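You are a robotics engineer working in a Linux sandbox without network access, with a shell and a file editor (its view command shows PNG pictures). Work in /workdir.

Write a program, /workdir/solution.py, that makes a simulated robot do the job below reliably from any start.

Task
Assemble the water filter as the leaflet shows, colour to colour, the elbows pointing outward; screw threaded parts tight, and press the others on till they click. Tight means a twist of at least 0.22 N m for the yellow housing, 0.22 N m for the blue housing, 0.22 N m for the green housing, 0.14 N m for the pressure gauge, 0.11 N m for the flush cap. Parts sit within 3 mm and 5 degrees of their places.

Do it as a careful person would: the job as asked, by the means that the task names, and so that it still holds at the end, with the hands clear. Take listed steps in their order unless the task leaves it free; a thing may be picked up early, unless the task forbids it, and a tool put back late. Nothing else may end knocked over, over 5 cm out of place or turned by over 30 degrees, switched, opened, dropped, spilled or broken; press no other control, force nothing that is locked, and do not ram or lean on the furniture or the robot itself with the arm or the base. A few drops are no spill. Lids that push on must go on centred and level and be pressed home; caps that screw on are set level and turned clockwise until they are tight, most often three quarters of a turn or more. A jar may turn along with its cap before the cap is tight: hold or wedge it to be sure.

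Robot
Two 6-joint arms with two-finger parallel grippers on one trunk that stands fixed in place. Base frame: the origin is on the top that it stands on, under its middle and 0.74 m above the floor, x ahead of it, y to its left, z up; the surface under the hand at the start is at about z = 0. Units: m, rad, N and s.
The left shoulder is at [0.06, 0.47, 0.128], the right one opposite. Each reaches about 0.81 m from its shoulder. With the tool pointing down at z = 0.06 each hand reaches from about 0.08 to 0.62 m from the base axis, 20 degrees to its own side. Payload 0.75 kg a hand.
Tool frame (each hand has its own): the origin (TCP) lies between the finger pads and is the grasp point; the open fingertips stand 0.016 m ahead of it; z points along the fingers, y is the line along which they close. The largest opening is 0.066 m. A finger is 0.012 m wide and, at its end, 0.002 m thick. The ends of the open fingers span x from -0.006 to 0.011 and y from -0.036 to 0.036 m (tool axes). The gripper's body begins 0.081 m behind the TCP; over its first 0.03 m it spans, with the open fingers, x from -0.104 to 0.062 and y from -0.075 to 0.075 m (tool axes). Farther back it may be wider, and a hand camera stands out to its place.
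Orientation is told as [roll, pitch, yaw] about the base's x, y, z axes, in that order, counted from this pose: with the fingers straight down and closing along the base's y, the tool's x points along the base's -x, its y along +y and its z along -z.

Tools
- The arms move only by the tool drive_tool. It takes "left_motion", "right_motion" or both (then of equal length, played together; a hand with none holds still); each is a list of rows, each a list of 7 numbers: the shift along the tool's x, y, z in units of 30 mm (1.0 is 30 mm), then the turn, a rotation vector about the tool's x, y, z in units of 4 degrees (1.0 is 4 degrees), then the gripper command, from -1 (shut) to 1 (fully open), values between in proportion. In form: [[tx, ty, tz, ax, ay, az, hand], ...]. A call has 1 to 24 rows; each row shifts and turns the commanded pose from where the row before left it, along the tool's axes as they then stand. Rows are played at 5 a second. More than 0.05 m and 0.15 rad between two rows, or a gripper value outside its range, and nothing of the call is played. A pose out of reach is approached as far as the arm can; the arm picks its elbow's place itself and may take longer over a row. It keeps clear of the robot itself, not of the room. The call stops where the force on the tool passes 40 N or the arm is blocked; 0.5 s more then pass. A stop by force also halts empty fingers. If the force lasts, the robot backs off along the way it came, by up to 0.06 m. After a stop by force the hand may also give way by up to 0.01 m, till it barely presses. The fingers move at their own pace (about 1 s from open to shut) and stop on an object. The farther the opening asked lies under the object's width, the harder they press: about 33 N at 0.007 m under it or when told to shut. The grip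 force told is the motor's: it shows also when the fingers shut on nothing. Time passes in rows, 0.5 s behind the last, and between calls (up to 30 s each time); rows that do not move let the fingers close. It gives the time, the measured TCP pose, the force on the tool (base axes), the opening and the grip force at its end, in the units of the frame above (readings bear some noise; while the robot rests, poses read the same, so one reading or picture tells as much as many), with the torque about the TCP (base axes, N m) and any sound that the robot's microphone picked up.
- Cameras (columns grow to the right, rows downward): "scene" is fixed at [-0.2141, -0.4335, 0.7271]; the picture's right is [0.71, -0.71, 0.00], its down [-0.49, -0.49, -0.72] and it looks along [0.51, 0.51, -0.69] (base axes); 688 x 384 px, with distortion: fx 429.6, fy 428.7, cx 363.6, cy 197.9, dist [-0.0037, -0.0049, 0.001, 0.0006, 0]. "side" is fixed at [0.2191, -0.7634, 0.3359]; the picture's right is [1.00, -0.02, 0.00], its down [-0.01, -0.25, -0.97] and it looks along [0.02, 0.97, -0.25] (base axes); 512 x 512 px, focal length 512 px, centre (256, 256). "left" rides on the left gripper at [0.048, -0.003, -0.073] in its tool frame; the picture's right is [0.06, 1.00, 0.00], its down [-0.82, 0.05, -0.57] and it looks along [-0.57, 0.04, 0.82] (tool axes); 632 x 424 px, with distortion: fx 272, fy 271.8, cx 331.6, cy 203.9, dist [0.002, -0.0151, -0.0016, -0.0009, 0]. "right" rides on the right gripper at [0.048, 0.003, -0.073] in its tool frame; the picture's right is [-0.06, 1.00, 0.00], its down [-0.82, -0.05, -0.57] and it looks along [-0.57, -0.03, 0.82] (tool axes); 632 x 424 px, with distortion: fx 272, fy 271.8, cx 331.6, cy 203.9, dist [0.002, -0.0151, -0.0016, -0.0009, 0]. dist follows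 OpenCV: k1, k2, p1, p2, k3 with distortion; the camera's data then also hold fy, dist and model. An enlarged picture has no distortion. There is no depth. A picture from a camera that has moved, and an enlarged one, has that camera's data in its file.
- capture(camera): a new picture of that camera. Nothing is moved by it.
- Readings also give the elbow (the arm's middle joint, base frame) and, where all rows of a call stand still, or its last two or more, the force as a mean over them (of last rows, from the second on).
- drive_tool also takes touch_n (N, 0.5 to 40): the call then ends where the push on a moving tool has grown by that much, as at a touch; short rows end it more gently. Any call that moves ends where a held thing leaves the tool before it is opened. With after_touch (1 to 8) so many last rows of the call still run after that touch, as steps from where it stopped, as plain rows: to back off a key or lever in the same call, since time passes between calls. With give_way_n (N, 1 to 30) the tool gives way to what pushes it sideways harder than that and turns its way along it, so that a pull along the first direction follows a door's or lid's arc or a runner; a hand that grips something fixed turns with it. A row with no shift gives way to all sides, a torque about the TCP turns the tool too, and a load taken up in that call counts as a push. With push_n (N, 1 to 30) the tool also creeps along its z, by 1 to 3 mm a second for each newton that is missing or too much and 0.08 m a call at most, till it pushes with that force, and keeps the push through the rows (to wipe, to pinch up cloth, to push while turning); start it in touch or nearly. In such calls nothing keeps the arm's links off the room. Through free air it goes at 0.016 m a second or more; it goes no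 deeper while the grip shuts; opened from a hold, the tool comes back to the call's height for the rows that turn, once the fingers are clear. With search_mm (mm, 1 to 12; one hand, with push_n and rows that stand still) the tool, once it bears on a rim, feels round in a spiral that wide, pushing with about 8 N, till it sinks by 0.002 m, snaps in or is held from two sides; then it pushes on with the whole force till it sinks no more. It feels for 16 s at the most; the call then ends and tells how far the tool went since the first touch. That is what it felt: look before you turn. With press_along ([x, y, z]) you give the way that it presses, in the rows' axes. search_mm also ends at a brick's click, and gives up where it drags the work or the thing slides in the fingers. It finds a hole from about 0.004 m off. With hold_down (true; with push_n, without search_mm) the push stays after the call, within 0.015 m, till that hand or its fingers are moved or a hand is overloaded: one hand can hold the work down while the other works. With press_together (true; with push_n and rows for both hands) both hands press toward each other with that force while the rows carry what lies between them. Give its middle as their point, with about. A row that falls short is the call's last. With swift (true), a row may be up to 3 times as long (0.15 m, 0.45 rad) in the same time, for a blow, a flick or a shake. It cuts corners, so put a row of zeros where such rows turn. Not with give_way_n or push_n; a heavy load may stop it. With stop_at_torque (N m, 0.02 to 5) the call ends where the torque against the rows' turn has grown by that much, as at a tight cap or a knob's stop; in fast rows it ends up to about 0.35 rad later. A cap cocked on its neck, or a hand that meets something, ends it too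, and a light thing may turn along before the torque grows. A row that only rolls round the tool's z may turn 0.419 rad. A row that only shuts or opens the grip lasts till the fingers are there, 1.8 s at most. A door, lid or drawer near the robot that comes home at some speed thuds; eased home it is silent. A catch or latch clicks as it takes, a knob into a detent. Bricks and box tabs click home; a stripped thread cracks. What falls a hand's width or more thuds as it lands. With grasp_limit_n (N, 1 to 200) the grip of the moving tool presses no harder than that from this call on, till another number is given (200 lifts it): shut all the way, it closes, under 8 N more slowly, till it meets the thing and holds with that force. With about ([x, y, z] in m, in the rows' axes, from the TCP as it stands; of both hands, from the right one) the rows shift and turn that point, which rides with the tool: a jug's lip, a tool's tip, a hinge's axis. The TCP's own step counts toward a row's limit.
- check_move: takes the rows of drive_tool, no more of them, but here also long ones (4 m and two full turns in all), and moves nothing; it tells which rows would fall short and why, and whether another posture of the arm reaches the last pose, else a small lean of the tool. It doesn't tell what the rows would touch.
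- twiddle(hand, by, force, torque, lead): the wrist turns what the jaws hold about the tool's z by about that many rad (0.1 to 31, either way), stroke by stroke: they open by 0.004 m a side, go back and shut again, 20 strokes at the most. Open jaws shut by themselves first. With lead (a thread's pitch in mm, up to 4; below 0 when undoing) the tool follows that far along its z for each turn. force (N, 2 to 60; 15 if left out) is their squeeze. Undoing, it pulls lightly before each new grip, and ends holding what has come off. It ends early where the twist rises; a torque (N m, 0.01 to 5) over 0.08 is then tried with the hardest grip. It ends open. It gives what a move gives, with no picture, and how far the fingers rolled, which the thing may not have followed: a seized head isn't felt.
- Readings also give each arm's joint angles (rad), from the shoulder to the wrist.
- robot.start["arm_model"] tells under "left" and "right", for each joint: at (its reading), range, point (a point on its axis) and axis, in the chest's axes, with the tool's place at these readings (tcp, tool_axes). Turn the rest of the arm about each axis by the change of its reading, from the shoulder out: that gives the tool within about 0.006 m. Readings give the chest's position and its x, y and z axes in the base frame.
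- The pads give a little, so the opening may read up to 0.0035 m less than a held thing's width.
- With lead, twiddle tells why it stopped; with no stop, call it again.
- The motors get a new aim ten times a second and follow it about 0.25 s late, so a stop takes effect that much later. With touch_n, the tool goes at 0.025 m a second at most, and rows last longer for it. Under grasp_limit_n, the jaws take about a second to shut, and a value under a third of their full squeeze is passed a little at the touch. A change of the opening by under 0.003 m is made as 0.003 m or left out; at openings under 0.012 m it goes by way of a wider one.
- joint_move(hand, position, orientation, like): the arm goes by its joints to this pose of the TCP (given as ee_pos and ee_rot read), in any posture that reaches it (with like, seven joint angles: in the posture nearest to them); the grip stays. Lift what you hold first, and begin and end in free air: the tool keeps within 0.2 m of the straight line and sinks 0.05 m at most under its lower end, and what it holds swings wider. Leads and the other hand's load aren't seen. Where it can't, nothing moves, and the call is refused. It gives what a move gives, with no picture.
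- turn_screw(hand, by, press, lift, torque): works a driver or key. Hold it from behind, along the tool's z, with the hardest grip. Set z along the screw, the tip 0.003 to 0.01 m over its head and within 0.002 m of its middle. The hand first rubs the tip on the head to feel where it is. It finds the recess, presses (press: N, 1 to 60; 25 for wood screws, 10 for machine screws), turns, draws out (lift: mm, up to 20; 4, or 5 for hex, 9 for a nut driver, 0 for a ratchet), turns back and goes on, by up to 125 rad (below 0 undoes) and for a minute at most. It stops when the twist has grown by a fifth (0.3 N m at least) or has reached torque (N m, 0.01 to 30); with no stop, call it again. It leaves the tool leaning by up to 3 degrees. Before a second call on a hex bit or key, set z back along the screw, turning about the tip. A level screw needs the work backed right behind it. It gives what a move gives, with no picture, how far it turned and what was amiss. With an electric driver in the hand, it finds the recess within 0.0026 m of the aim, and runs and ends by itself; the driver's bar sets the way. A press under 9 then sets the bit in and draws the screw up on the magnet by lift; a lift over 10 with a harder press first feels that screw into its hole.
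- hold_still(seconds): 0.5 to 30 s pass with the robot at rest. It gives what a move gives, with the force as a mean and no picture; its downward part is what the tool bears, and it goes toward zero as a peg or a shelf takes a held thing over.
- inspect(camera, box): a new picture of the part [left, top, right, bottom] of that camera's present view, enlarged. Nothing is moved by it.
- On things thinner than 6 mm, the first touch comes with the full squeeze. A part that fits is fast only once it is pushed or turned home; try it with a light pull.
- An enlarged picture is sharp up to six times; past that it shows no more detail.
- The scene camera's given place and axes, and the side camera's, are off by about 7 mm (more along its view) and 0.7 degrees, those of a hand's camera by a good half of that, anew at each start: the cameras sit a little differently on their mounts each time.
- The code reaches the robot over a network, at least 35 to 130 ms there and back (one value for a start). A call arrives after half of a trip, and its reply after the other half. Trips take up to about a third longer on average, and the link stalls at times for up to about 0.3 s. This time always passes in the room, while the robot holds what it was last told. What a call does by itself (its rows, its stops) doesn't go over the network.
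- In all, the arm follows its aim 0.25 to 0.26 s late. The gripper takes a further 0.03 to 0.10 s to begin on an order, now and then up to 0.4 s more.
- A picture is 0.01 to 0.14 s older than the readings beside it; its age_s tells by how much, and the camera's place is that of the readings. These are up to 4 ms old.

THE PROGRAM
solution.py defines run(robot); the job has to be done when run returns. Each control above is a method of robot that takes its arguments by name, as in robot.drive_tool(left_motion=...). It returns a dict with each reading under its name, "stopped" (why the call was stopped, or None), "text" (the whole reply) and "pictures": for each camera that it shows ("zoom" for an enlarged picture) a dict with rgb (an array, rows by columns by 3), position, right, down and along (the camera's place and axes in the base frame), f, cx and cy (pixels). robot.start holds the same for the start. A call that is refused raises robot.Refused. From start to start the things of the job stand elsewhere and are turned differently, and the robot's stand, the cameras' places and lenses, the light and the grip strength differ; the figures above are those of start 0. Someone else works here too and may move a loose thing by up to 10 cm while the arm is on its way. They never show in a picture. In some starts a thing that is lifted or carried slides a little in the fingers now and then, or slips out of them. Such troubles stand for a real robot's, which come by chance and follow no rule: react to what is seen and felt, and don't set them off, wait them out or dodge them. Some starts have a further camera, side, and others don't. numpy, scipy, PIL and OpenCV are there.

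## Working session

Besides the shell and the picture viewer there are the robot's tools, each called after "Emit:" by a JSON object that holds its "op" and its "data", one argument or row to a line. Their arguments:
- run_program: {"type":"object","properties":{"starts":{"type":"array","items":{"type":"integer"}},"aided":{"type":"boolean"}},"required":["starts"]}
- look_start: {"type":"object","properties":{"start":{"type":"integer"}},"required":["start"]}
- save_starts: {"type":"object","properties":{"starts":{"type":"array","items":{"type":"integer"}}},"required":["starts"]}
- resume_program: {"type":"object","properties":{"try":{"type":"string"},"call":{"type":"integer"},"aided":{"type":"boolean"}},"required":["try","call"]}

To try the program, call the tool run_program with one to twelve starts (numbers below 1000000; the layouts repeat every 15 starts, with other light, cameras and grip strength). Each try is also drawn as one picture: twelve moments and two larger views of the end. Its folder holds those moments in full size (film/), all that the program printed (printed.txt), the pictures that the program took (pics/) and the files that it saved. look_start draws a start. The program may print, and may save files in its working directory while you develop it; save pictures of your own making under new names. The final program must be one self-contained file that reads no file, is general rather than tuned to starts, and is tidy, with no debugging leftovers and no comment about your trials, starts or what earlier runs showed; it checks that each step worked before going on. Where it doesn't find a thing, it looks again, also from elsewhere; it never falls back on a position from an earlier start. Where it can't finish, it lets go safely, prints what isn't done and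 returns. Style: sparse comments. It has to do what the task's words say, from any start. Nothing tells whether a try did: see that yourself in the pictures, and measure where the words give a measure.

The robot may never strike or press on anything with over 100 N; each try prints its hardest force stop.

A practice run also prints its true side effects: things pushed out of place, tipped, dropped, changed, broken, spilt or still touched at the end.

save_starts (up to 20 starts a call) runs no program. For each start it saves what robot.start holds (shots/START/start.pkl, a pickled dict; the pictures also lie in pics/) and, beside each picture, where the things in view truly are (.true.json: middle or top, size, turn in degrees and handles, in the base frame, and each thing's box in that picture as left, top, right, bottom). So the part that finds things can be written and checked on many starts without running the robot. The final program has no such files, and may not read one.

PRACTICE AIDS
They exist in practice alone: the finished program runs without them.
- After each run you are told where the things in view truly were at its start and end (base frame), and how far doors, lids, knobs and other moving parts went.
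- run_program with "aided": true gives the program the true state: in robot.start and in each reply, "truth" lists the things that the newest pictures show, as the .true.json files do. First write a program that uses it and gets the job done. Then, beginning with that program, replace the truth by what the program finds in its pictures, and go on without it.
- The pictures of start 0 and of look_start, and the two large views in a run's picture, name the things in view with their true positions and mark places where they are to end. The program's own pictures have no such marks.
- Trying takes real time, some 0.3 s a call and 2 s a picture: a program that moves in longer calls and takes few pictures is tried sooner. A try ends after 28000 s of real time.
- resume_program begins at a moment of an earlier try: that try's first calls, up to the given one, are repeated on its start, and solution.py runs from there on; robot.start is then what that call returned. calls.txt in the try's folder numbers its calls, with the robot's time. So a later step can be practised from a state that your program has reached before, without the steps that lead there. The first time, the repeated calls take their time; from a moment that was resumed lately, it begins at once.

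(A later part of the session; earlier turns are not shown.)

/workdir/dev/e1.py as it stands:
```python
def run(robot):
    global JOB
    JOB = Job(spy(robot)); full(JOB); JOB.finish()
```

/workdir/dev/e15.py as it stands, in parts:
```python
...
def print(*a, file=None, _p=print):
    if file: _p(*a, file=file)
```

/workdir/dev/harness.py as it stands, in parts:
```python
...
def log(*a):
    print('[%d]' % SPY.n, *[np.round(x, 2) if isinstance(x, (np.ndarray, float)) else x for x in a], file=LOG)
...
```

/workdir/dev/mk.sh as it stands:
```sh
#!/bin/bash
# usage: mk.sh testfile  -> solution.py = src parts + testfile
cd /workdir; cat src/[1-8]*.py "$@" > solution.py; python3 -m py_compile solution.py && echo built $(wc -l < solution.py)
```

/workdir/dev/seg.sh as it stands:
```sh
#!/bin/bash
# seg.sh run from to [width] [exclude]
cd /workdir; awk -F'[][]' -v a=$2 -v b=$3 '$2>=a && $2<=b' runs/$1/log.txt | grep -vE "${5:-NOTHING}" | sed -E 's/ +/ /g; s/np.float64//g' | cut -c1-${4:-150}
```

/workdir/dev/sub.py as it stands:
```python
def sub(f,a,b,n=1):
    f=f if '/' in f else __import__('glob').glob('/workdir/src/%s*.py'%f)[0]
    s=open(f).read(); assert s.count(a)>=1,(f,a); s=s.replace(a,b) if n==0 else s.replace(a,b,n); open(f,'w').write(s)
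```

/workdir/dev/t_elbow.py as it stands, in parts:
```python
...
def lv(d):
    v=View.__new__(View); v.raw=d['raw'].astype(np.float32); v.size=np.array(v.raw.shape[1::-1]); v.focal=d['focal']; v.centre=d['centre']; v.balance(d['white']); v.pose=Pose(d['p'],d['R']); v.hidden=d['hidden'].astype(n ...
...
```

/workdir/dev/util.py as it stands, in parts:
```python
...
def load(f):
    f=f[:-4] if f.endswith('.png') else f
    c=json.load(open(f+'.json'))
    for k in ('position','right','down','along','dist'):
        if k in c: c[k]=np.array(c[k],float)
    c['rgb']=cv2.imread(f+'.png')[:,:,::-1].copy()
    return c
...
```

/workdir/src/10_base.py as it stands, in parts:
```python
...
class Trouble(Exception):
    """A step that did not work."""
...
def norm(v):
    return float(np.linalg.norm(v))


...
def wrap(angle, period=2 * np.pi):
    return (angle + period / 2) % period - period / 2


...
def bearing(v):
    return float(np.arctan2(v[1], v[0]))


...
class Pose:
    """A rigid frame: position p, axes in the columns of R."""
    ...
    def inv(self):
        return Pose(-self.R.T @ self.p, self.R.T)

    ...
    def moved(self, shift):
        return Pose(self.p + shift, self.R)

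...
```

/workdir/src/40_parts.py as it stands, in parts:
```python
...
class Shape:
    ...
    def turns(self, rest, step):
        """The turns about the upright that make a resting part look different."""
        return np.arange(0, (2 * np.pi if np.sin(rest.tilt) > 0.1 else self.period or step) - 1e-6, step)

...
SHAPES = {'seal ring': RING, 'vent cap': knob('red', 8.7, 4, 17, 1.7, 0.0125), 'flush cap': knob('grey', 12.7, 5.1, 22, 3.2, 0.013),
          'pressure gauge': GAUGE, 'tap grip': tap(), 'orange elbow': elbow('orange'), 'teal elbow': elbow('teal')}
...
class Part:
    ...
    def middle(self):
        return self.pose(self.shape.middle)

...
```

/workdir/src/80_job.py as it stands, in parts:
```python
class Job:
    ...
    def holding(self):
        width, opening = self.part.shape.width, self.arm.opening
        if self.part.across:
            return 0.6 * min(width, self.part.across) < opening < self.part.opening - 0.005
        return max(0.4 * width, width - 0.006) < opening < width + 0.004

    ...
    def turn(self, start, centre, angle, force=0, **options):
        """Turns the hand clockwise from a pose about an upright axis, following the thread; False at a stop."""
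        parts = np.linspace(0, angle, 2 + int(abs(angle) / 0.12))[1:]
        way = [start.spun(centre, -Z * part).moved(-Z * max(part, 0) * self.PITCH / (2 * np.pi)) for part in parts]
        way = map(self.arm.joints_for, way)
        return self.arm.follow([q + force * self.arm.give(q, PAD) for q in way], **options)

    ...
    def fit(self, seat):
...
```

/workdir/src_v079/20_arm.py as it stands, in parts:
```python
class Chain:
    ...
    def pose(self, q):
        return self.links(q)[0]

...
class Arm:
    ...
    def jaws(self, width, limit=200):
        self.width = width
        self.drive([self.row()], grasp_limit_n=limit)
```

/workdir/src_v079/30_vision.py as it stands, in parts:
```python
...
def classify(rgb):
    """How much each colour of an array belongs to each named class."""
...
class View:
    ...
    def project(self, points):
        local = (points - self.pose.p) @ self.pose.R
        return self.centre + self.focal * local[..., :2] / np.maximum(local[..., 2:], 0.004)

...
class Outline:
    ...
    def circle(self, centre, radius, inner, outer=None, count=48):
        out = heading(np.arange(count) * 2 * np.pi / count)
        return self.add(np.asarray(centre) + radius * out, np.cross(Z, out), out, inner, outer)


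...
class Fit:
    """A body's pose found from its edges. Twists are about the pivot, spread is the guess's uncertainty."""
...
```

```bash
cd /workdir/dev && cat > t4.py <<'E'
import pickle, numpy as np, sys
np.set_printoptions(suppress=True, linewidth=200)
R=pickle.load(open('/tmp/t3.pkl','rb'))
for f,name,M in R:
    if np.abs(M[:,[0,2]]).max()>float(sys.argv[1]):
        print(f[14:-9],name,' | '.join(str(np.round(M[k,[0,1,2,6]],1)) for k in (0,1,3)))
E
python3 t4.py 2.3; time OMP_NUM_THREADS=1 python3 t3.py 079,080 "green,blue"; python3 t4.py 3.5 | head -40
```

```text
079_start42/v1004 teal elbow [-7.  -0.5  7.  53. ] | [-2.6  0.7  2.5 73. ] | [-0.6  0.9  0.6 87. ]
079_start46/v0879 orange elbow [ 1.   0.1 -2.4 74. ] | [ 1.   0.1 -2.4 74. ] | [ 1.   0.1 -2.4 74. ]
079_start46/v0881 orange elbow [ 1.   0.4 -2.5 81. ] | [ 1.   0.4 -2.5 81. ] | [ 1.   0.4 -2.5 81. ]
079_start48/v0949 orange elbow [-0.4  0.9  2.8 89. ] | [-0.4  0.9  2.8 89. ] | [-0.4  0.9  2.8 89. ]
079_start49/v1090 teal elbow [-0.8 -0.2  2.6 71. ] | [-0.2  0.4  0.1 80. ] | [-0.2  0.3  0.1 75. ]
079_start51/v1047 teal elbow [-5.4  0.5  5.7 60. ] | [-0.9 -0.1  1.1 65. ] | [-0.9 -0.1  1.1 72. ]
080_start52/v0923 teal elbow [-2.9 -0.2  2.3 54. ] | [-2.   0.1  1.2 64. ] | [-1.5 -0.2  1.2 71. ]
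080_start54/v0519 vent cap [-1.4  0.9  2.4 56. ] | [-1.4  0.9  2.4 56. ] | [-1.4  0.9  2.4 56. ]
080_start56/v1008 teal elbow [-5.4 -0.2  2.3 58. ] | [-5.4 -0.2  2.3 58. ] | [-5.3 -0.2  2.  68. ]
080_start56/v1010 teal elbow [-5.3 -0.2  2.1 56. ] | [-5.3 -0.2  2.3 56. ] | [-5.1  0.   2.2 74. ]
080_start56/v1012 teal elbow [-5.2  0.1  2.  53. ] | [-5.2 -0.2  2.3 53. ] | [-5.  -0.1  2.1 74. ]
080_start58/v0836 orange elbow [ 0.5  0.4  2.8 73. ] | [ 0.5  0.4  2.8 73. ] | [ 0.5  0.4  2.8 73. ]
080_start58/v0838 orange elbow [ 0.4  0.6  3.5 65. ] | [ 0.4  0.6  3.5 65. ] | [ 0.4  0.6  3.5 65. ]
080_start60/v0950 teal elbow [-2.5 -0.9  4.5 80. ] | [-2.3 -0.8  3.9 76. ] | [-1.2 -0.2  0.8 75. ]
080_start60/v0952 teal elbow [-2.4 -0.9  4.1 75. ] | [-2.4 -0.9  3.4 63. ] | [-0.7  0.3 -0.3 82. ]
080_start60/v0954 teal elbow [-2.  -0.9  3.7 74. ] | [-1.  -0.1  0.1 74. ] | [-1.  -0.1 -0.1 84. ]
080_start60/v0960 teal elbow [-2.4 -0.9  4.1 81. ] | [-1.   0.2 -0.  70. ] | [-0.8  0.4 -0.3 85. ]
080_start62/v0876 orange elbow [ 0.8  0.4  2.4 88. ] | [ 0.8  0.4  2.4 88. ] | [ 0.8  0.4  2.4 88. ]
080_start62/v0878 orange elbow [ 0.8  0.3  2.3 83. ] | [ 0.8  0.3  2.3 83. ] | [ 0.8  0.3  2.3 83. ]
blue cartridge 73
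   0 med [ -0.09   0.19  -0.04   2.26  -3.17   0.   151.     0.49] p90|.| [0.49 0.73 0.46] max [1.  1.  2.4]
   1 med [ -0.1    0.2   -0.03   2.15  -3.11   0.   138.     0.44] p90|.| [0.48 0.71 0.46] max [1.  1.  2.4]
   2 med [ -0.1    0.2   -0.03   2.15  -3.11   0.   138.     0.44] p90|.| [0.48 0.71 0.46] max [1.  1.  2.4]
   3 med [ -0.1    0.19  -0.04   2.54  -3.08   0.   150.     0.48] p90|.| [0.48 0.72 0.47] max [1.  1.  2.4]
blue housing 114
   0 med [ -0.02   0.15   0.02   0.9    0.29  -0.   106.     0.8 ] p90|.| [0.68 0.65 1.23] max [1.9 1.1 4.1]
   1 med [-0.04  0.15  0.03  0.67  0.26  0.   99.    0.75] p90|.| [0.65 0.67 1.18] max [1.8 1.1 4.1]
   2 med [-0.04  0.15  0.03  0.67  0.26  0.   99.    0.75] p90|.| [0.65 0.67 1.18] max [1.8 1.1 4.1]
   3 med [ -0.01   0.16   0.05   0.7    0.27   0.   100.     0.76] p90|.| [0.66 0.67 1.14] max [1.7 1.1 4.1]
green cartridge 115
   0 med [ -0.18   0.17  -0.07  -0.16  -4.02  -0.   113.     0.42] p90|.| [0.54 0.58 0.56] max [6.4 1.  3.2]
   1 med [ -0.2    0.16  -0.04  -0.65  -3.68  -0.   104.     0.39] p90|.| [0.54 0.67 0.7 ] max [5.9 1.  4.9]
   2 med [ -0.2    0.16  -0.04  -0.65  -3.68  -0.   104.     0.39] p90|.| [0.54 0.67 0.7 ] max [5.9 1.  4.9]
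   3 med [ -0.18   0.16  -0.05  -0.26  -3.78  -0.   119.     0.45] p90|.| [0.54 0.7  0.59] max [6.4 1.  3. ]
green housing 69
   0 med [-0.38  0.23  0.65 -0.83  0.27 -0.   91.    0.69] p90|.| [1.1 0.7 1.5] max [1.6 0.9 4.9]
   1 med [-0.37  0.23  0.57 -0.64  0.38 -0.   87.    0.66] p90|.| [0.95 0.72 1.34] max [1.6 0.9 4.8]
   2 med [-0.37  0.23  0.57 -0.64  0.38 -0.   87.    0.66] p90|.| [0.95 0.72 1.34] max [1.6 0.9 4.8]
   3 med [-0.34  0.26  0.5  -0.56  0.33 -0.   86.    0.65] p90|.| [0.92 0.71 1.41] max [1.7 1.  4.8]
079_start47/v0302 green cartridge [-6.4 -0.8 -3.2 27. ] | [-5.9 -1.  -4.9 30. ] | [-6.4 -0.7 -3.  29. ]
079_start47/v0306 green cartridge [-5.6 -0.1 -2.4 39. ] | [-5.9 -0.1 -1.6 36. ] | [-5.7 -0.4 -2.6 36. ]
080_start52/v0336 blue housing [ 1.4 -0.2  4.1 83. ] | [ 1.5 -0.2  4.1 76. ] | [ 1.5 -0.2  4.1 77. ]
080_start61/v0412 green housing [-1.2  0.3  4.9 93. ] | [-1.1  0.3  4.8 91. ] | [-1.1  0.4  4.8 92. ]
080_start61/v0416 green housing [-0.8  0.6  4.5 79. ] | [-0.8  0.6  4.5 80. ] | [-0.8  0.7  4.5 79. ]
real	0m58.631s
user	1m54.696s
sys	0m0.390s
```

```bash
cd /workdir/dev && python3 - <<'E'
from sub import sub
sub('30', '''def classify(rgb):
    """How much each colour of an array belongs to each named class."""''', '''def classify(rgb, shaded=()):
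    """How much each colour of an array belongs to each named class. The shaded classes go by hue, however dark."""''')
sub('30', "share[..., i] * (1 - black) for", "share[..., i] * (1 if name in shaded else 1 - black) for")
sub('30', "inner, outer = classify(before), classify(after)", "inner, outer = (classify(side, ('green', 'teal', 'blue')) for side in (before, after))")
E
cd ..; dev/seg.sh 080_start52 328 338; dev/seg.sh 080_start61 404 418;  dev/seg.sh 080_start56 996 1014; sed -n 938,946p runs/080_start56/calls.txt; ls runs/080_start56/pics | grep -E "^09[34]|^9[34]" ; ls runs/080_start56 | grep v093
```

```text
[328] see [ 0.12 0.15 -0.72 -0. 0. -0. ] 86 0.65
[329] at grip [-0.84 -0.37 -0.15]
[330] shut 52.0 [-0.21 0. -0.64 0. -2.11 -0. ]
[332] in hand [ 0.47 -0.03 1.04 -1.16 0.21 0. ] 77 0.58 77 84
[336] in hand [ 1.06 -0.06 2.99 0.18 2.28 -0. ] 85 0.64 50 85
[404] lower [-1.01 0.9 -0.68] [ 1.79 2.15 -0.41 3.4 0.84 -0.39]
[405] see [-0.13 -0.21 -0.45 0. 0. 0. ] 102 0.77
[406] at grip [-1.27 0.22 1.05]
[407] shut 52.1 [ 0.95 0. -1.06 -0. 2.61 0. ]
[409] in hand [-0.23 0.83 0.27 -3.64 0.16 0. ] 102 0.77 102 106
[412] in hand [-0.88 -0.03 4.67 0.16 0.82 -0. ] 91 0.69 67 91
[412] fix [-0.12 -0.06 0.15 -0.63 -0.12 -1.57] 132 0.98
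[416] in hand [-0.02 0.2 0.08 -0.13 0.12 -0. ] 81 0.61 81 87
[416] fix [-0.31 -0.45 -0.29 -0.62 -0.52 0.22] 87 0.97
[417] lower [ 0.25 -0.04 1.92] [-1.01 -2.88 -1.7 0.81 2. 0.01]
[418] lower [0.15 0.34 0.13] [ 2.25 -3.78 5.73 -3.29 -5.85 -3.07]
[1000] study [(149, 0.83), (133, 0.86), (136, 0.81), (144, 0.72)] [120.91 -58.68 16.94] 0.0 [([0.121, -0.062, 0.019], -91.0, 0)]
[1000] saved
[1000] STEP teal elbow
[1000] direct 2.47 [((0.91), 'right', 0.3), ((1.69), 'right', 0.45), ((2.39), 'right', 0.15), ((2.44), 'right', 0.45)]
[1000] plan 2.47 2.0 right 0.45 0.0 [240.31 -86.57 34.66] 0.0
[1002] see [-0.32 1.36 -0.18 0. -0. 20.98] 113 0.57
[1003] lower [-1.54 0.09 1.88] [ 3.62 -5.6 0.9 -0.59 1.97 0.44]
[1004] see [-0.18 -0.1 0.45 -0. -0. -0.22] 65 0.33
[1005] lower [-0.14 0.15 0.86] [ 2.47 -3.42 3.14 -8.18 -5.93 8.87]
[1005] at grip [-0.14 0.15 0.86]
[1006] shut 19.3 [-0.29 0. -1.13 -0. 0.13 2.8 ]
[1008] in hand [ -5.42 -0.2 2.23 0.95 -20.69 -28.97] 59 0.3 8 59
[1010] in hand [-0. 0.13 0.13 0.28 2.83 14.7 ] 54 0.28 54 57
[1010] fix [ 1.82 -1.13 0.25 -0.16 -0.25 -0.69] 71 1.0
[1012] in hand [ 0.01 0.08 -0.01 0.9 0.91 6.49] 55 0.28 55 57
[1012] fix [ 0.01 0.06 -0.33 0.05 -0.13 0.33] 63 1.0
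[1013] lower [-1.06 0.26 0.57] [ 3.85 -1.7 -0.48 -5.03 1.41 8.67]
[1014] lower [ 0.87 -0.45 0.06] [-2.33 0.6 -1.56 -1.18 2.5 3.4 ]
938 1518.6 s drive_tool
939 1518.7 s capture
940 1520.8 s drive_tool
941 1522.6 s drive_tool
942 1524.3 s drive_tool
943 1525.5 s drive_tool
944 1526.3 s joint_move
945 1527.2 s joint_move
946 1528.1 s drive_tool
093_right.json
093_right.png
931_left.json
931_left.png
933_left.json
933_left.png
936_left.json
936_left.png
938_left.json
938_left.png
940_left.json
940_left.png
947_left.json
947_left.png
v0937_see.pkl
v0937_see.png
v0939_see.pkl
v0939_see.png
```

```bash
cd /workdir && grep -E "^\[94[345]\]" runs/080_start56/log.txt | cut -c1-700; python3 - <<'E'
import cv2, numpy as np, glob, pickle
fs=[sorted(glob.glob('/workdir/runs/080_start56/v%04d_*.png'%n))[0] for n in (937,939,1004,1008)]
ims=[cv2.imread(f) for f in fs]
for f in fs:
    d=pickle.load(open(f[:-3]+'pkl','rb')); print(d['p'].round(3), d['R'].round(2).T.tolist())
cv2.imwrite('/workdir/pics/c56.png',np.vstack([np.hstack(ims[:2]),np.hstack(ims[2:])]))
E
```

```text
[943]     drive_tool stopped in row 1 (right hand): the force on the tool passed its limit at 40 N (the readings are from after the stop); the commanded pose is now the measured one stopped in row 1 (right hand): the force on the tool passed its limit at 40 N (the readings are from after the stop); the commanded pose is now the measured one
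[945] TROUBLE teal elbow the hand was stopped [([0.122, -0.063, 0.019], -92.0, 1)]
[ 0.104 -0.124  0.123] [[-0.94, 0.35, 0.02], [0.23, 0.57, 0.79], [0.27, 0.74, -0.62]]
[ 0.105 -0.122  0.083] [[-0.94, 0.34, 0.02], [0.23, 0.57, 0.79], [0.25, 0.75, -0.61]]
[ 0.121 -0.131  0.072] [[-1.0, 0.08, 0.03], [0.06, 0.49, 0.87], [0.05, 0.87, -0.49]]
[ 0.121 -0.131  0.093] [[-1.0, 0.07, 0.03], [0.06, 0.49, 0.87], [0.05, 0.87, -0.49]]
```

View /workdir/pics/c56.png

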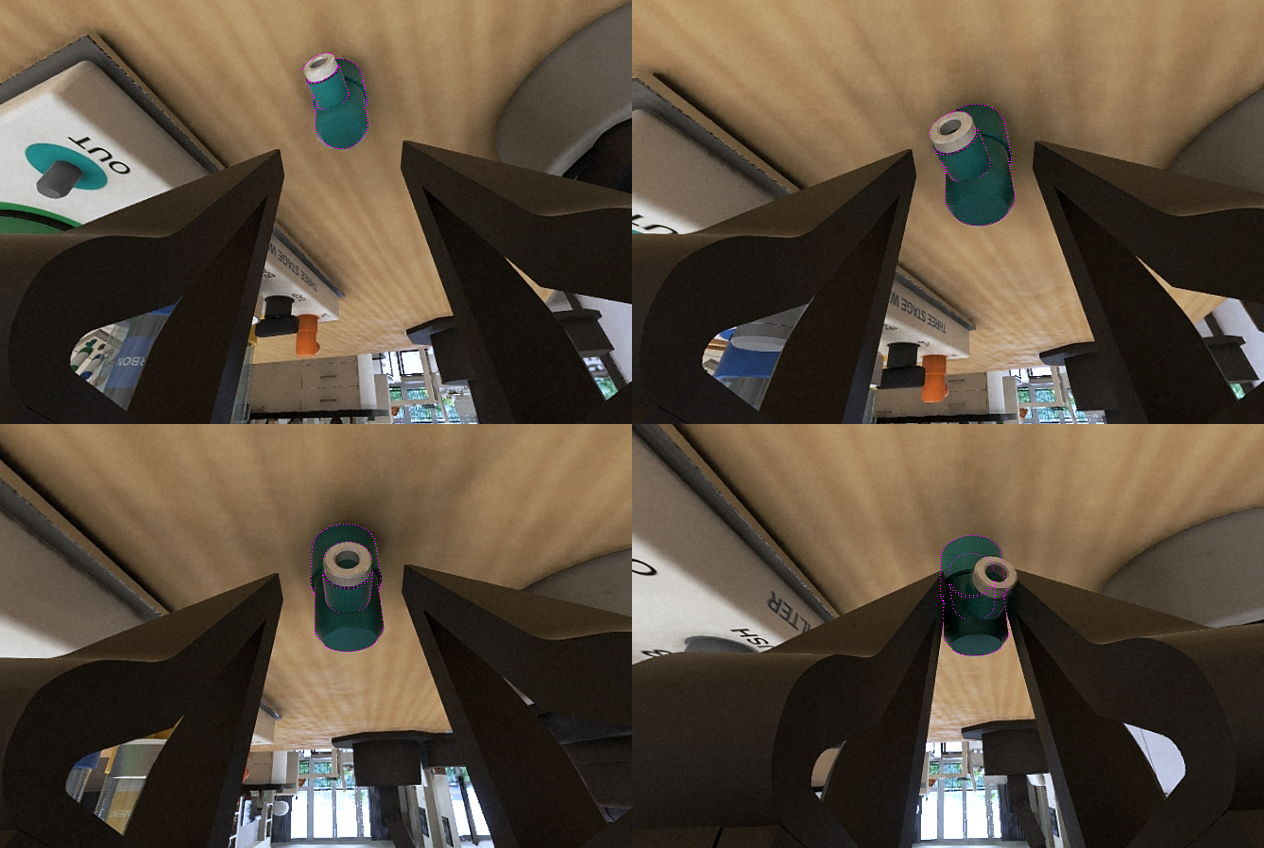

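```bash
cd /workdir && cat > dev/st2.py <<'E'
import re,glob,sys,numpy as np
from collections import defaultdict
D=defaultdict(list)
num=lambda s: np.array(s.split(),float)
for f in sorted(sum([glob.glob('/workdir/runs/%s*/log.txt'%k) for k in sys.argv[1].split(',')],[])):
    for l in open(f):
        if ' STEP ' in l: step=l.split('STEP ')[1].strip(); step='vent' if 'vent' in step else 'cartridge' if 'cartr' in step else step
        m=re.search(r'(touch|probe) \[([^\]]*)\] \[([^\]]*)\] (.*)',l)
        if m:
            z=re.search(r', ([\d.]+)\], [-\d.]+, (\d+)',m.group(4)); z=(float(z.group(1))*1000,int(z.group(2))) if z else (0,0)
            if m.group(1)=='touch': t=(num(m.group(2))[2],num(m.group(3))[2])
            else: D[step].append((t[0],t[1],num(m.group(2))[2],num(m.group(3))[2],t[0]-num(m.group(2))[2],*z,f[14:-8]))
for k,L in D.items():
    print(k,len(L)); L.sort(key=lambda r:r[4])
    for r in L[:8]+L[len(L)//2:len(L)//2+1]: print('   touch %.1f F %.0f probe %.1f F %.0f drop %.1f true z %.0f tilt %d %s'%r)
E
python3 dev/st2.py 079,080
```

```text
cartridge 73
   touch 18.1 F 1 probe 17.9 F 16 drop 0.2 true z 104 tilt 0 079_start46
   touch 12.9 F 4 probe 10.7 F 7 drop 2.2 true z 97 tilt 0 080_start54
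   touch 14.3 F 3 probe 11.6 F 8 drop 2.7 true z 98 tilt 0 079_start41
   touch 13.5 F 2 probe 10.6 F 7 drop 2.9 true z 97 tilt 0 080_start53
   touch 14.5 F 3 probe 11.4 F 8 drop 3.0 true z 98 tilt 0 079_start42
   touch 14.2 F 4 probe 10.9 F 8 drop 3.3 true z 98 tilt 0 079_start43
   touch 14.5 F 2 probe 11.1 F 8 drop 3.4 true z 98 tilt 0 080_start62
   touch 14.8 F 3 probe 11.2 F 8 drop 3.5 true z 97 tilt 0 080_start59
   touch 14.4 F 3 probe 9.7 F 7 drop 4.8 true z 96 tilt 1 079_start51
vent 74
   touch 9.1 F 8 probe 9.1 F 15 drop 0.0 true z 175 tilt 1 079_start49
   touch 8.8 F 5 probe 8.8 F 14 drop 0.1 true z 174 tilt 1 080_start55
   touch 10.4 F 6 probe 10.3 F 18 drop 0.1 true z 174 tilt 0 080_start57
   touch 9.0 F 5 probe 8.9 F 12 drop 0.1 true z 174 tilt 1 080_start54
   touch 2.7 F -1 probe 1.9 F 14 drop 0.8 true z 166 tilt 0 080_start57
   touch 3.7 F 3 probe 1.4 F 4 drop 2.3 true z 167 tilt 0 079_start46
   touch 3.6 F 4 probe 1.0 F 11 drop 2.6 true z 166 tilt 0 080_start63
   touch 4.9 F 5 probe 1.6 F 9 drop 3.3 true z 166 tilt 1 080_start56
   touch 8.3 F 6 probe 1.9 F 9 drop 6.4 true z 166 tilt 1 079_start42
flush cap 29
   touch 11.0 F 2 probe 11.0 F 14 drop -0.1 true z 0 tilt 0 079_start47
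   touch 11.6 F 2 probe 11.6 F 16 drop -0.0 true z 0 tilt 0 079_start40
   touch 11.8 F 6 probe 11.8 F 16 drop 0.0 true z 0 tilt 0 079_start43
   touch 11.3 F -2 probe 11.1 F 16 drop 0.2 true z 0 tilt 0 079_start47
   touch 11.3 F 3 probe 10.5 F 14 drop 0.8 true z 0 tilt 0 079_start47
   touch 11.4 F 5 probe 10.2 F 14 drop 1.2 true z 0 tilt 0 079_start42
   touch 6.7 F 1 probe 4.3 F 14 drop 2.4 true z 0 tilt 0 079_start44
   touch 7.5 F 2 probe 4.2 F 12 drop 3.2 true z 0 tilt 0 080_start58
   touch 8.4 F 3 probe 3.9 F 12 drop 4.5 true z 0 tilt 0 079_start46
pressure gauge 28
   touch 11.5 F 5 probe 11.5 F 17 drop 0.0 true z 64 tilt 1 079_start50
   touch 11.8 F 8 probe 11.6 F 20 drop 0.1 true z 64 tilt 0 079_start44
   touch 11.2 F 10 probe 10.9 F 17 drop 0.3 true z 64 tilt 1 080_start63
   touch 11.4 F 12 probe 11.0 F 19 drop 0.4 true z 64 tilt 2 079_start47
   touch 11.1 F 7 probe 10.1 F 17 drop 1.0 true z 64 tilt 4 079_start42
   touch 7.7 F 2 probe 4.6 F 9 drop 3.1 true z 57 tilt 0 079_start41
   touch 6.8 F 3 probe 3.5 F 12 drop 3.3 true z 57 tilt 0 079_start48
   touch 7.7 F 2 probe 4.3 F 13 drop 3.4 true z 57 tilt 0 079_start43
   touch 9.0 F 2 probe 4.5 F 9 drop 4.5 true z 57 tilt 0 079_start45
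tap grip 23
   touch 8.6 F 2 probe 4.3 F 4 drop 4.4 true z 56 tilt 1 079_start48
   touch 8.7 F 4 probe 3.6 F 4 drop 5.1 true z 54 tilt 1 079_start50
   touch 9.7 F 4 probe 4.2 F 6 drop 5.6 true z 52 tilt 2 079_start44
   touch 9.7 F 4 probe 4.0 F 4 drop 5.7 true z 55 tilt 2 080_start61
   touch 9.3 F 4 probe 3.4 F 4 drop 5.9 true z 55 tilt 1 079_start40
   touch 9.6 F 4 probe 3.6 F 4 drop 5.9 true z 55 tilt 1 079_start41
   touch 9.2 F 4 probe 3.2 F 5 drop 6.0 true z 54 tilt 0 079_start46
   touch 9.8 F 4 probe 3.8 F 4 drop 6.0 true z 55 tilt 1 080_start63
   touch 10.0 F 3 probe 3.4 F 4 drop 6.5 true z 55 tilt 1 080_start60
orange elbow 24
   touch 12.6 F 10 probe 11.8 F 22 drop 0.8 true z 69 tilt 2 080_start58
   touch 9.6 F 4 probe 4.7 F 5 drop 4.9 true z 60 tilt 1 079_start47
   touch 10.1 F 3 probe 4.9 F 5 drop 5.2 true z 61 tilt 7 080_start59
   touch 9.6 F 4 probe 4.4 F 5 drop 5.2 true z 59 tilt 2 079_start46
   touch 8.7 F 4 probe 3.2 F 5 drop 5.5 true z 58 tilt 4 080_start56
   touch 10.2 F 2 probe 4.6 F 8 drop 5.5 true z 60 tilt 9 080_start63
   touch 9.5 F 3 probe 3.9 F 6 drop 5.6 true z 59 tilt 8 079_start42
   touch 10.2 F 3 probe 4.5 F 4 drop 5.7 true z 60 tilt 2 079_start45
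   touch 10.9 F 4 probe 5.0 F 5 drop 6.0 true z 60 tilt 1 080_start58
teal elbow 25
   touch 10.1 F 3 probe 8.2 F 14 drop 1.9 true z 68 tilt 1 080_start60
   touch 9.7 F 3 probe 7.7 F 16 drop 2.0 true z 68 tilt 2 080_start60
   touch 10.2 F 4 probe 4.8 F 6 drop 5.4 true z 60 tilt 9 080_start55
   touch 9.8 F 4 probe 4.4 F 4 drop 5.5 true z 60 tilt 0 080_start54
   touch 10.6 F 4 probe 5.0 F 5 drop 5.6 true z 61 tilt 2 080_start57
   touch 9.7 F 4 probe 3.9 F 8 drop 5.8 true z 59 tilt 7 080_start52
   touch 9.9 F 4 probe 4.1 F 5 drop 5.8 true z 60 tilt 6 080_start58
   touch 10.0 F 5 probe 4.1 F 4 drop 5.9 true z 61 tilt 1 079_start42
   touch 10.6 F 4 probe 4.3 F 5 drop 6.3 true z 60 tilt 6 079_start43
```

```bash
cd /workdir/dev && python3 - <<'E'
from sub import sub
sub('80', "min(first - 0.002, seat.entry - 0.004)", "min(first - 0.002, seat.entry - 0.0058)")
sub('80', """            arm.jaws(0, 15)
            self.turn(arm.tool, home.p, error""", """            arm.jaws(0, 15)
            if not self.holding():
                raise Trouble('it is not on its pin')
            self.turn(arm.tool, home.p, error""")
E
cd ..; dev/mk.sh dev/harness.py dev/exp.py dev/e1.py; cat src/55_survey.py; cat > dev/t5.py <<'E'
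from t_elbow import *
D=pickle.load(open('/workdir/runs/080_start53/study364.pkl','rb')); views=[lv(d) for d in D['views']]; shape=SHAPES['yellow housing']
spot=Pose((.101,-.15,0)); rest=shape.rests[1]; spread=[0.005, 0.005, 0.001, 1e-4, 1e-4, 0.25]
T=[]
for yaw in shape.turns(rest,np.pi/6):
    g=spot@Pose(R=turn(Z*yaw))@rest; fits=[Fit(v,shape,g,spread,(10,5,2),g(shape.middle)) for v in views]; T.append((sum(f.count*f.share for f in fits),yaw,fits))
    print(round(np.degrees(yaw)),round(T[-1][0]),[(f.count,f.wanted) for f in fits])
T.sort(key=lambda t:-t[0]); a=T[0]; b=[t for t in T if abs(wrap(t[1]-a[1]))>2][0]
rows=[]
for t in (a,b):
    ims=[]
    for v,f in zip(views,t[2]):
        im=np.clip(v.image*215,0,255).astype(np.uint8)[...,::-1].copy()
        for u in v.project(f.pose(np.array(shape(f.pose.inv(v.pose.p)).points))): cv2.circle(im,tuple(np.round(u).astype(int)),0,(255,0,255),-1)
        ims.append(im[0:260,170:490])
    rows.append(np.hstack(ims))
cv2.imwrite('/workdir/pics/c53.png',np.vstack(rows))
E
cd dev; python3 t5.py
```

```text
built 1946


class Survey:
    """Several views laid over each other on level planes, where a part shows as its cross-section."""
    CELL = 0.002
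    XS, YS = np.arange(-0.02, 0.76, CELL), np.arange(-0.56, 0.62, CELL)
    GRID = lattice(XS, YS, [0]).reshape(len(XS), len(YS), 3)

    def __init__(self, views):
        self.views = views

    def footprint(self, boxes, margin=0.0):
        cells = np.zeros(self.GRID.shape[:2], bool)
        for box in boxes:
            cells |= Space([], [box]).gaps(self.GRID.reshape(-1, 3) + Z * box[0].p[2]).reshape(cells.shape) < margin
        return cells

    def plane(self, colour, height):
        total, weights = 0, 1.0
        for view in self.views:
            corner = self.GRID[0, 0] + Z * height - view.pose.p
            H = view.pose.R.T @ np.array([Y * self.CELL, X * self.CELL, corner]).T
            H[:2] = view.focal[:, None] * H[:2] + view.centre[:, None] * H[2]
            layers = np.dstack([view.classes[colour], np.uint8(255 * (1 - view.hidden))])
            seen = cv2.warpPerspective(layers, H, self.GRID.shape[1::-1], flags=cv2.WARP_INVERSE_MAP | cv2.INTER_LINEAR)
            x, y = self.XS[:, None] - view.pose.p[0], self.YS - view.pose.p[1]
            ahead = x * view.pose.R[0, 2] + y * view.pose.R[1, 2] + corner[2] * view.pose.R[2, 2] > 0
            weight = ahead * (seen[..., 1] > 250) / (x ** 2 + y ** 2 + corner[2] ** 2) ** 2
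            total, weights = total + weight * seen[..., 0], weights + weight
        return np.float32(total / weights / 255)

    def matches(self, colour, heights, inside, span, yaws, cells):
        """The places and turns that fit a body's cross-sections, best first, with their scores."""
        planes = [self.plane(colour, height) for height in heights]
        steps = np.arange(-int(span / self.CELL) - 6, int(span / self.CELL) + 7) * self.CELL
        patch, scores = lattice(steps, steps, [0]).reshape(len(steps), -1, 3), []
        for yaw in yaws:
            cores = np.uint8([inside(patch @ turn(Z * yaw) + Z * height) for height in heights])
            gaps = np.array([cv2.distanceTransform(1 - core, cv2.DIST_L2, 3) for core in cores])
            rims = (gaps > 1.5) & (gaps < 5)
            kernels = np.float32(cores / cores.sum() - rims / rims.sum())
            scores.append(sum(cv2.filter2D(plane, -1, kernel) for plane, kernel in zip(planes, kernels)))
        score, which, found = np.max(scores, 0) * cells, np.argmax(scores, 0), []
        for _ in range(3):
            cell = np.unravel_index(score.argmax(), score.shape)
            found.append((float(score[cell]), Pose(self.GRID[cell], turn(Z * yaws[which[cell]]))))
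            cv2.circle(score, (int(cell[1]), int(cell[0])), int(span / self.CELL), 0, -1)
        return found

    def places(self, shape, rest, floor, cells):
        """Where a part may be resting in a given way."""
        def inside(points):
            local = rest.inv(points - Z * floor)
            return shape.contains(local) & ~(face_down & shape.contains(local - Z * 0.005))

        face_down = shape is GAUGE and rest.tilt > 3
        level = rest(shape.middle)[2] - 0.002 * face_down if rest.tilt else shape.level
        levels = level * (np.linspace(0.2, 1.8, 6) if shape is RING and rest.tilt else np.ones(1))
        span = max(shape.span, shape.height / 2 * np.sin(rest.tilt))
        found = self.matches(shape.colour, floor + levels, inside, span, shape.turns(rest, np.pi / 18), cells)
        return [(score, pose.moved(Z * floor), rest) for score, pose in found]
0 0 [(0, 200), (0, 182), (0, 186), (0, 200), (0, 132)]
30 6 [(0, 184), (6, 186), (25, 195), (0, 167), (23, 210)]
60 56 [(6, 180), (45, 194), (63, 213), (49, 156), (46, 188)]
90 83 [(9, 182), (54, 200), (75, 218), (65, 157), (53, 189)]
120 6 [(8, 176), (27, 200), (19, 218), (0, 173), (7, 184)]
150 0 [(0, 184), (9, 218), (0, 220), (0, 200), (0, 184)]
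180 0 [(0, 204), (0, 132), (6, 204), (0, 202), (0, 184)]
210 6 [(13, 218), (26, 218), (15, 196), (10, 196), (6, 184)]
240 154 [(27, 132), (78, 208), (59, 186), (28, 160), (136, 193)]
270 283 [(116, 132), (114, 204), (50, 184), (27, 156), (139, 194)]
300 10 [(11, 215), (32, 186), (7, 184), (11, 166), (27, 220)]
330 0 [(0, 215), (4, 184), (0, 186), (0, 190), (0, 132)]
```

View /workdir/pics/c53.png

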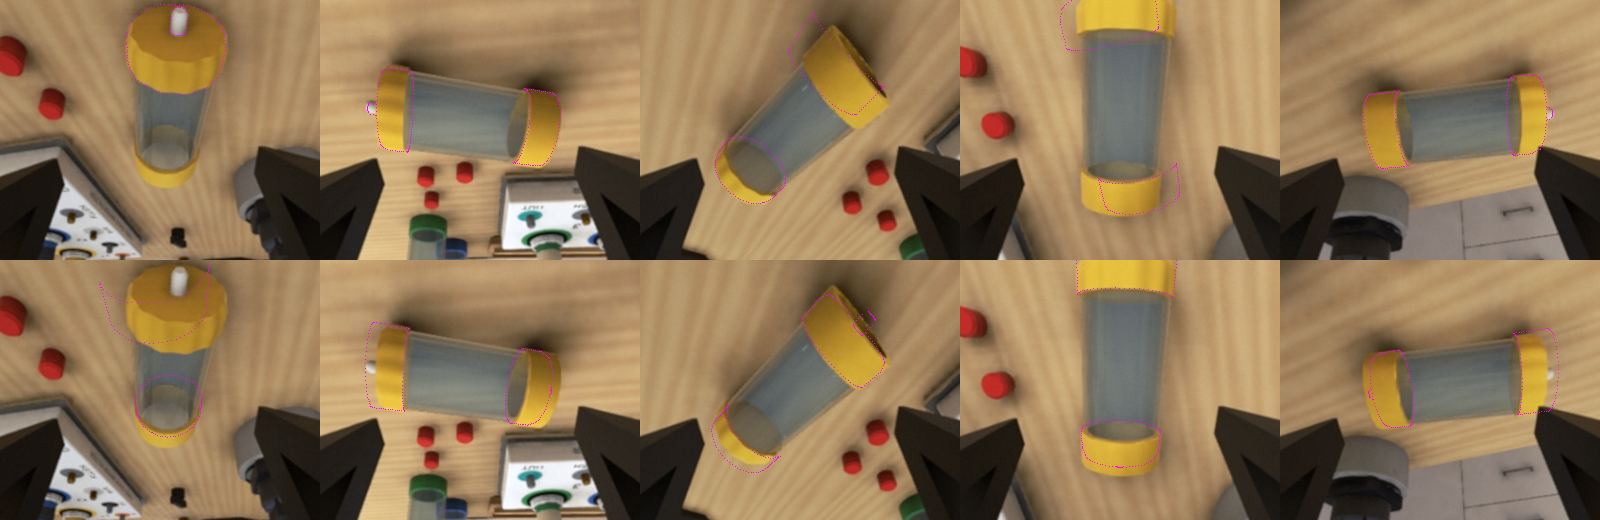

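```bash
cd /workdir/dev && python3 - <<'E'
from sub import sub
sub('60', "spot = spot.moved((fits[0].pose(shape.middle) - spot.p) * [1, 1, 0])", "spot = Pose((*fits[0].pose(shape.middle)[:2], spot.p[2]), turn(Z * bearing(fits[0].pose.R[:, 2])))")
sub('40', "self.span, self.middle = np.hypot(*self.skin[:, :2].T).max(), Z * height / 2", "self.span = np.hypot(*self.skin[:, :2].T).max()")
sub('40', """        self.hull = cloud[ConvexHull(cloud).vertices]
""", """        bulk = cloud[np.hypot(*cloud[:, :2].T) > 0.005, 2]
        self.hull, self.middle = cloud[ConvexHull(cloud).vertices], Z * (bulk.min() + bulk.max()) / 2
""")
E
cd ..; dev/mk.sh dev/harness.py dev/exp.py dev/e1.py; cat > dev/t6.py <<'E'
from t_elbow import *
import re, os
from multiprocessing import Pool
print({k:round(s.middle[2],4) for k,s in SHAPES.items()})
def cases():
    for f in sorted(glob.glob('/workdir/runs/0[678]*/log.txt')):
        q=[]
        for l in open(f):
            m=re.match(r'\[(\d+)\] stray (.*?) ([\d.]+) \[([^\]]*)\]',l)
            if m: q.append((m.group(2),np.array(m.group(4).split(),float)/1000))
            if 'manifold' in l: q=[]
            m=re.match(r'\[(\d+)\] study .*\] \[([^\]]*)\] ([\d.]+) \[\(\[([^\]]*)\], ([-\d.]+), (\d+)',l)
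            if m and q:
                p=np.array(m.group(2).split(),float)/1000; t=np.array(m.group(4).split(','),float); name,s=min(q,key=lambda a:norm((a[1]-p)[:2]))
                g=os.path.dirname(f)+'/study%s.pkl'%m.group(1)
                if ('cartr' in name or 'hous' in name) and norm(t-p)<.03 and int(m.group(6))>45 and os.path.exists(g): yield g,name,s,t
def one(c):
    g,name,s,t=c; D=pickle.load(open(g,'rb')); views=[lv(d) for d in D['views']]; shape=SHAPES[name]; spot=Pose(s); spread=[0.005, 0.005, 0.001, 1e-4, 1e-4, 0.25]; trials=[]
    sc=lambda fits: sum(fit.count * fit.share for fit in fits)
    for _ in range(2):
        guesses = [spot @ Pose(R=turn(Z * yaw)) @ rest for rest in shape.rests for yaw in shape.turns(rest, np.pi / 6)]
        trials += [[Fit(view, shape, guess, spread, (10, 5, 2), guess(shape.middle)) for view in views] for guess in guesses]
        fits = sorted(max(trials, key=sc), key=lambda fit: -fit.count * fit.share)
        spot = Pose((*fits[0].pose(shape.middle)[:2], spot.p[2]), turn(Z * bearing(fits[0].pose.R[:, 2])))
    other=max(sc(T) for T in trials if T[0].pose.R[:,2]@fits[0].pose.R[:,2]<-.5)
    return '%s %s best %.0f other %.0f off %s %s'%(g[14:],name,sc(fits),other,np.round((fits[0].pose(Z*shape.height/2)-t)*1000),[round(f.share,2) for f in fits])
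if __name__=='__main__':
    with Pool(2) as p:
        for r in p.imap(one,list(cases())): print(r)
E
cd dev; time OMP_NUM_THREADS=1 python3 t6.py
```

```text
built 1947
{'seal ring': np.float64(0.002), 'vent cap': np.float64(0.0085), 'flush cap': np.float64(0.011), 'pressure gauge': np.float64(0.016), 'tap grip': np.float64(0.015), 'orange elbow': np.float64(0.0185), 'teal elbow': np.float64(0.0185), 'yellow cartridge': np.float64(0.05), 'yellow housing': np.float64(0.0575), 'blue cartridge': np.float64(0.05), 'blue housing': np.float64(0.0575), 'green cartridge': np.float64(0.05), 'green housing': np.float64(0.0575)}
063_start34/study1197.pkl blue cartridge best 898 other 190 off [ 7. -3. -3.] [0.85, 0.77, 0.75, 0.73, 0.51]
063_start35/study624.pkl yellow cartridge best 1042 other 190 off [-7.  6.  0.] [0.84, 0.86, 0.78, 0.75, 0.71]
063_start35/study758.pkl yellow cartridge best 997 other 166 off [-7.  6. -0.] [0.85, 0.81, 0.76, 0.74, 0.71]
063_start35/study897.pkl yellow cartridge best 1042 other 207 off [-7.  6.  0.] [0.84, 0.86, 0.76, 0.74, 0.74]
063_start35/study1035.pkl yellow cartridge best 1025 other 178 off [-6.  6.  0.] [0.84, 0.85, 0.76, 0.75, 0.71]
063_start35/study1179.pkl yellow cartridge best 1017 other 202 off [-7.  6. -0.] [0.85, 0.83, 0.75, 0.74, 0.73]
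063_start35/study1319.pkl yellow cartridge best 1005 other 194 off [-7.  6. -0.] [0.86, 0.83, 0.76, 0.73, 0.71]
063_start35/study1674.pkl yellow cartridge best 1073 other 195 off [-7.  6. -0.] [0.87, 0.83, 0.79, 0.77, 0.74]
063_start35/study1686.pkl green housing best 470 other 212 off [1. 6. 0.] [0.86, 0.7, 0.66, 0.65, 0.54]
063_start35/study1796.pkl yellow cartridge best 1076 other 194 off [-7.  6. -0.] [0.89, 0.82, 0.79, 0.75, 0.73]
063_start35/study1807.pkl green housing best 397 other 166 off [ 3.  4. -1.] [0.75, 0.68, 0.61, 0.64, 0.54]
063_start35/study2040.pkl yellow cartridge best 1013 other 181 off [-7.  6. -0.] [0.85, 0.81, 0.79, 0.74, 0.75]
063_start35/study2173.pkl yellow cartridge best 1025 other 174 off [-7.  6.  1.] [0.82, 0.85, 0.76, 0.75, 0.74]
063_start35/study2275.pkl yellow cartridge best 1020 other 209 off [-7.  6. -1.] [0.84, 0.8, 0.78, 0.77, 0.74]
063_start35/study2385.pkl yellow cartridge best 1031 other 207 off [-7.  6.  1.] [0.82, 0.84, 0.77, 0.76, 0.74]
063_start35/study2951.pkl yellow cartridge best 1051 other 198 off [-7.  6.  0.] [0.86, 0.78, 0.78, 0.78, 0.75]
063_start35/study3040.pkl yellow cartridge best 1047 other 190 off [-7.  6. -0.] [0.87, 0.8, 0.79, 0.74, 0.74]
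063_start35/study3140.pkl yellow cartridge best 1056 other 194 off [-7.  6. -0.] [0.87, 0.79, 0.78, 0.78, 0.74]
063_start35/study3231.pkl yellow cartridge best 1091 other 204 off [-7.  6.  0.] [0.89, 0.82, 0.8, 0.78, 0.74]
063_start35/study3332.pkl yellow cartridge best 1048 other 224 off [-7.  6. -0.] [0.86, 0.8, 0.78, 0.76, 0.74]
063_start35/study3436.pkl yellow cartridge best 1068 other 223 off [-7.  6.  0.] [0.86, 0.83, 0.78, 0.77, 0.74]
063_start35/study3561.pkl yellow cartridge best 1070 other 204 off [-7.  6. -0.] [0.89, 0.83, 0.77, 0.76, 0.74]
063_start35/study3692.pkl yellow cartridge best 1060 other 192 off [-7.  6. -0.] [0.89, 0.8, 0.79, 0.75, 0.74]
063_start39/study375.pkl green cartridge best 686 other 115 off [-2. -1. -2.] [0.79, 0.8, 0.69, 0.61, 0.54]
063_start39/study790.pkl green housing best 389 other 192 off [ 4.  1. -2.] [0.72, 0.7, 0.59, 0.64, 0.53]
069_start22/study362.pkl green cartridge best 649 other 113 off [-1. -3. -1.] [0.82, 0.78, 0.79, 0.84]
069_start22/study460.pkl green cartridge best 618 other 98 off [-1. -3. -1.] [0.87, 0.85, 0.81, 0.71]
069_start22/study779.pkl blue housing best 345 other 149 off [-1. -3. -0.] [0.92, 0.64, 0.62, 0.7]
069_start22/study927.pkl blue housing best 441 other 204 off [ 0.  1. -2.] [0.69, 0.74, 0.84, 0.66, 0.84]
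069_start22/study1071.pkl blue housing best 510 other 173 off [-0. -2. -0.] [0.85, 0.76, 0.66, 0.63, 0.56]
069_start31/study467.pkl yellow housing best 459 other 187 off [ 4.  1. -1.] [0.82, 0.92, 0.66, 0.61, 0.53]
069_start36/study332.pkl blue cartridge best 996 other 210 off [ 0.  3. -1.] [0.88, 0.79, 0.76, 0.71, 0.71]
069_start36/study790.pkl green housing best 351 other 146 off [ 2.  2. -0.] [0.73, 0.71, 0.78, 0.52, 0.22]
071_start32/study592.pkl blue cartridge best 852 other 243 off [-1. -2. -0.] [0.75, 0.75, 0.74, 0.69, 0.66]
071_start33/study584.pkl blue cartridge best 275 other 126 off [ 0.  0. -3.] [0.47, 0.4, 0.4, 0.38, 0.37]
071_start33/study686.pkl blue cartridge best 72 other 56 off [25.  9. -6.] [0.32, 0.24, 0.19, 0.13, 0.1]
071_start33/study697.pkl blue cartridge best 15 other 7 off [-3. 21. -4.] [0.14, 0.1, 0.07, 0.07, 0.07]
071_start33/study751.pkl blue cartridge best 13 other 7 off [ 9. 21. -5.] [0.12, 0.11, 0.08, 0.06, 0.04]
071_start33/study771.pkl blue cartridge best 294 other 115 off [ 0.  0. -3.] [0.47, 0.44, 0.43, 0.38, 0.37]
071_start33/study890.pkl blue cartridge best 285 other 130 off [ 0.  0. -3.] [0.49, 0.45, 0.4, 0.36, 0.36]
071_start33/study1082.pkl yellow housing best 385 other 154 off [0. 2. 1.] [0.71, 0.64, 0.7, 0.51, 0.51]
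071_start38/study698.pkl green housing best 379 other 180 off [ 1. -0. -3.] [0.69, 0.82, 0.6, 0.59, 0.55]
080_start53/study364.pkl yellow housing best 427 other 153 off [ 1. -0.  0.] [0.89, 0.72, 0.68, 0.69, 0.53]
real	1m23.949s
user	2m44.916s
sys	0m0.221s
```

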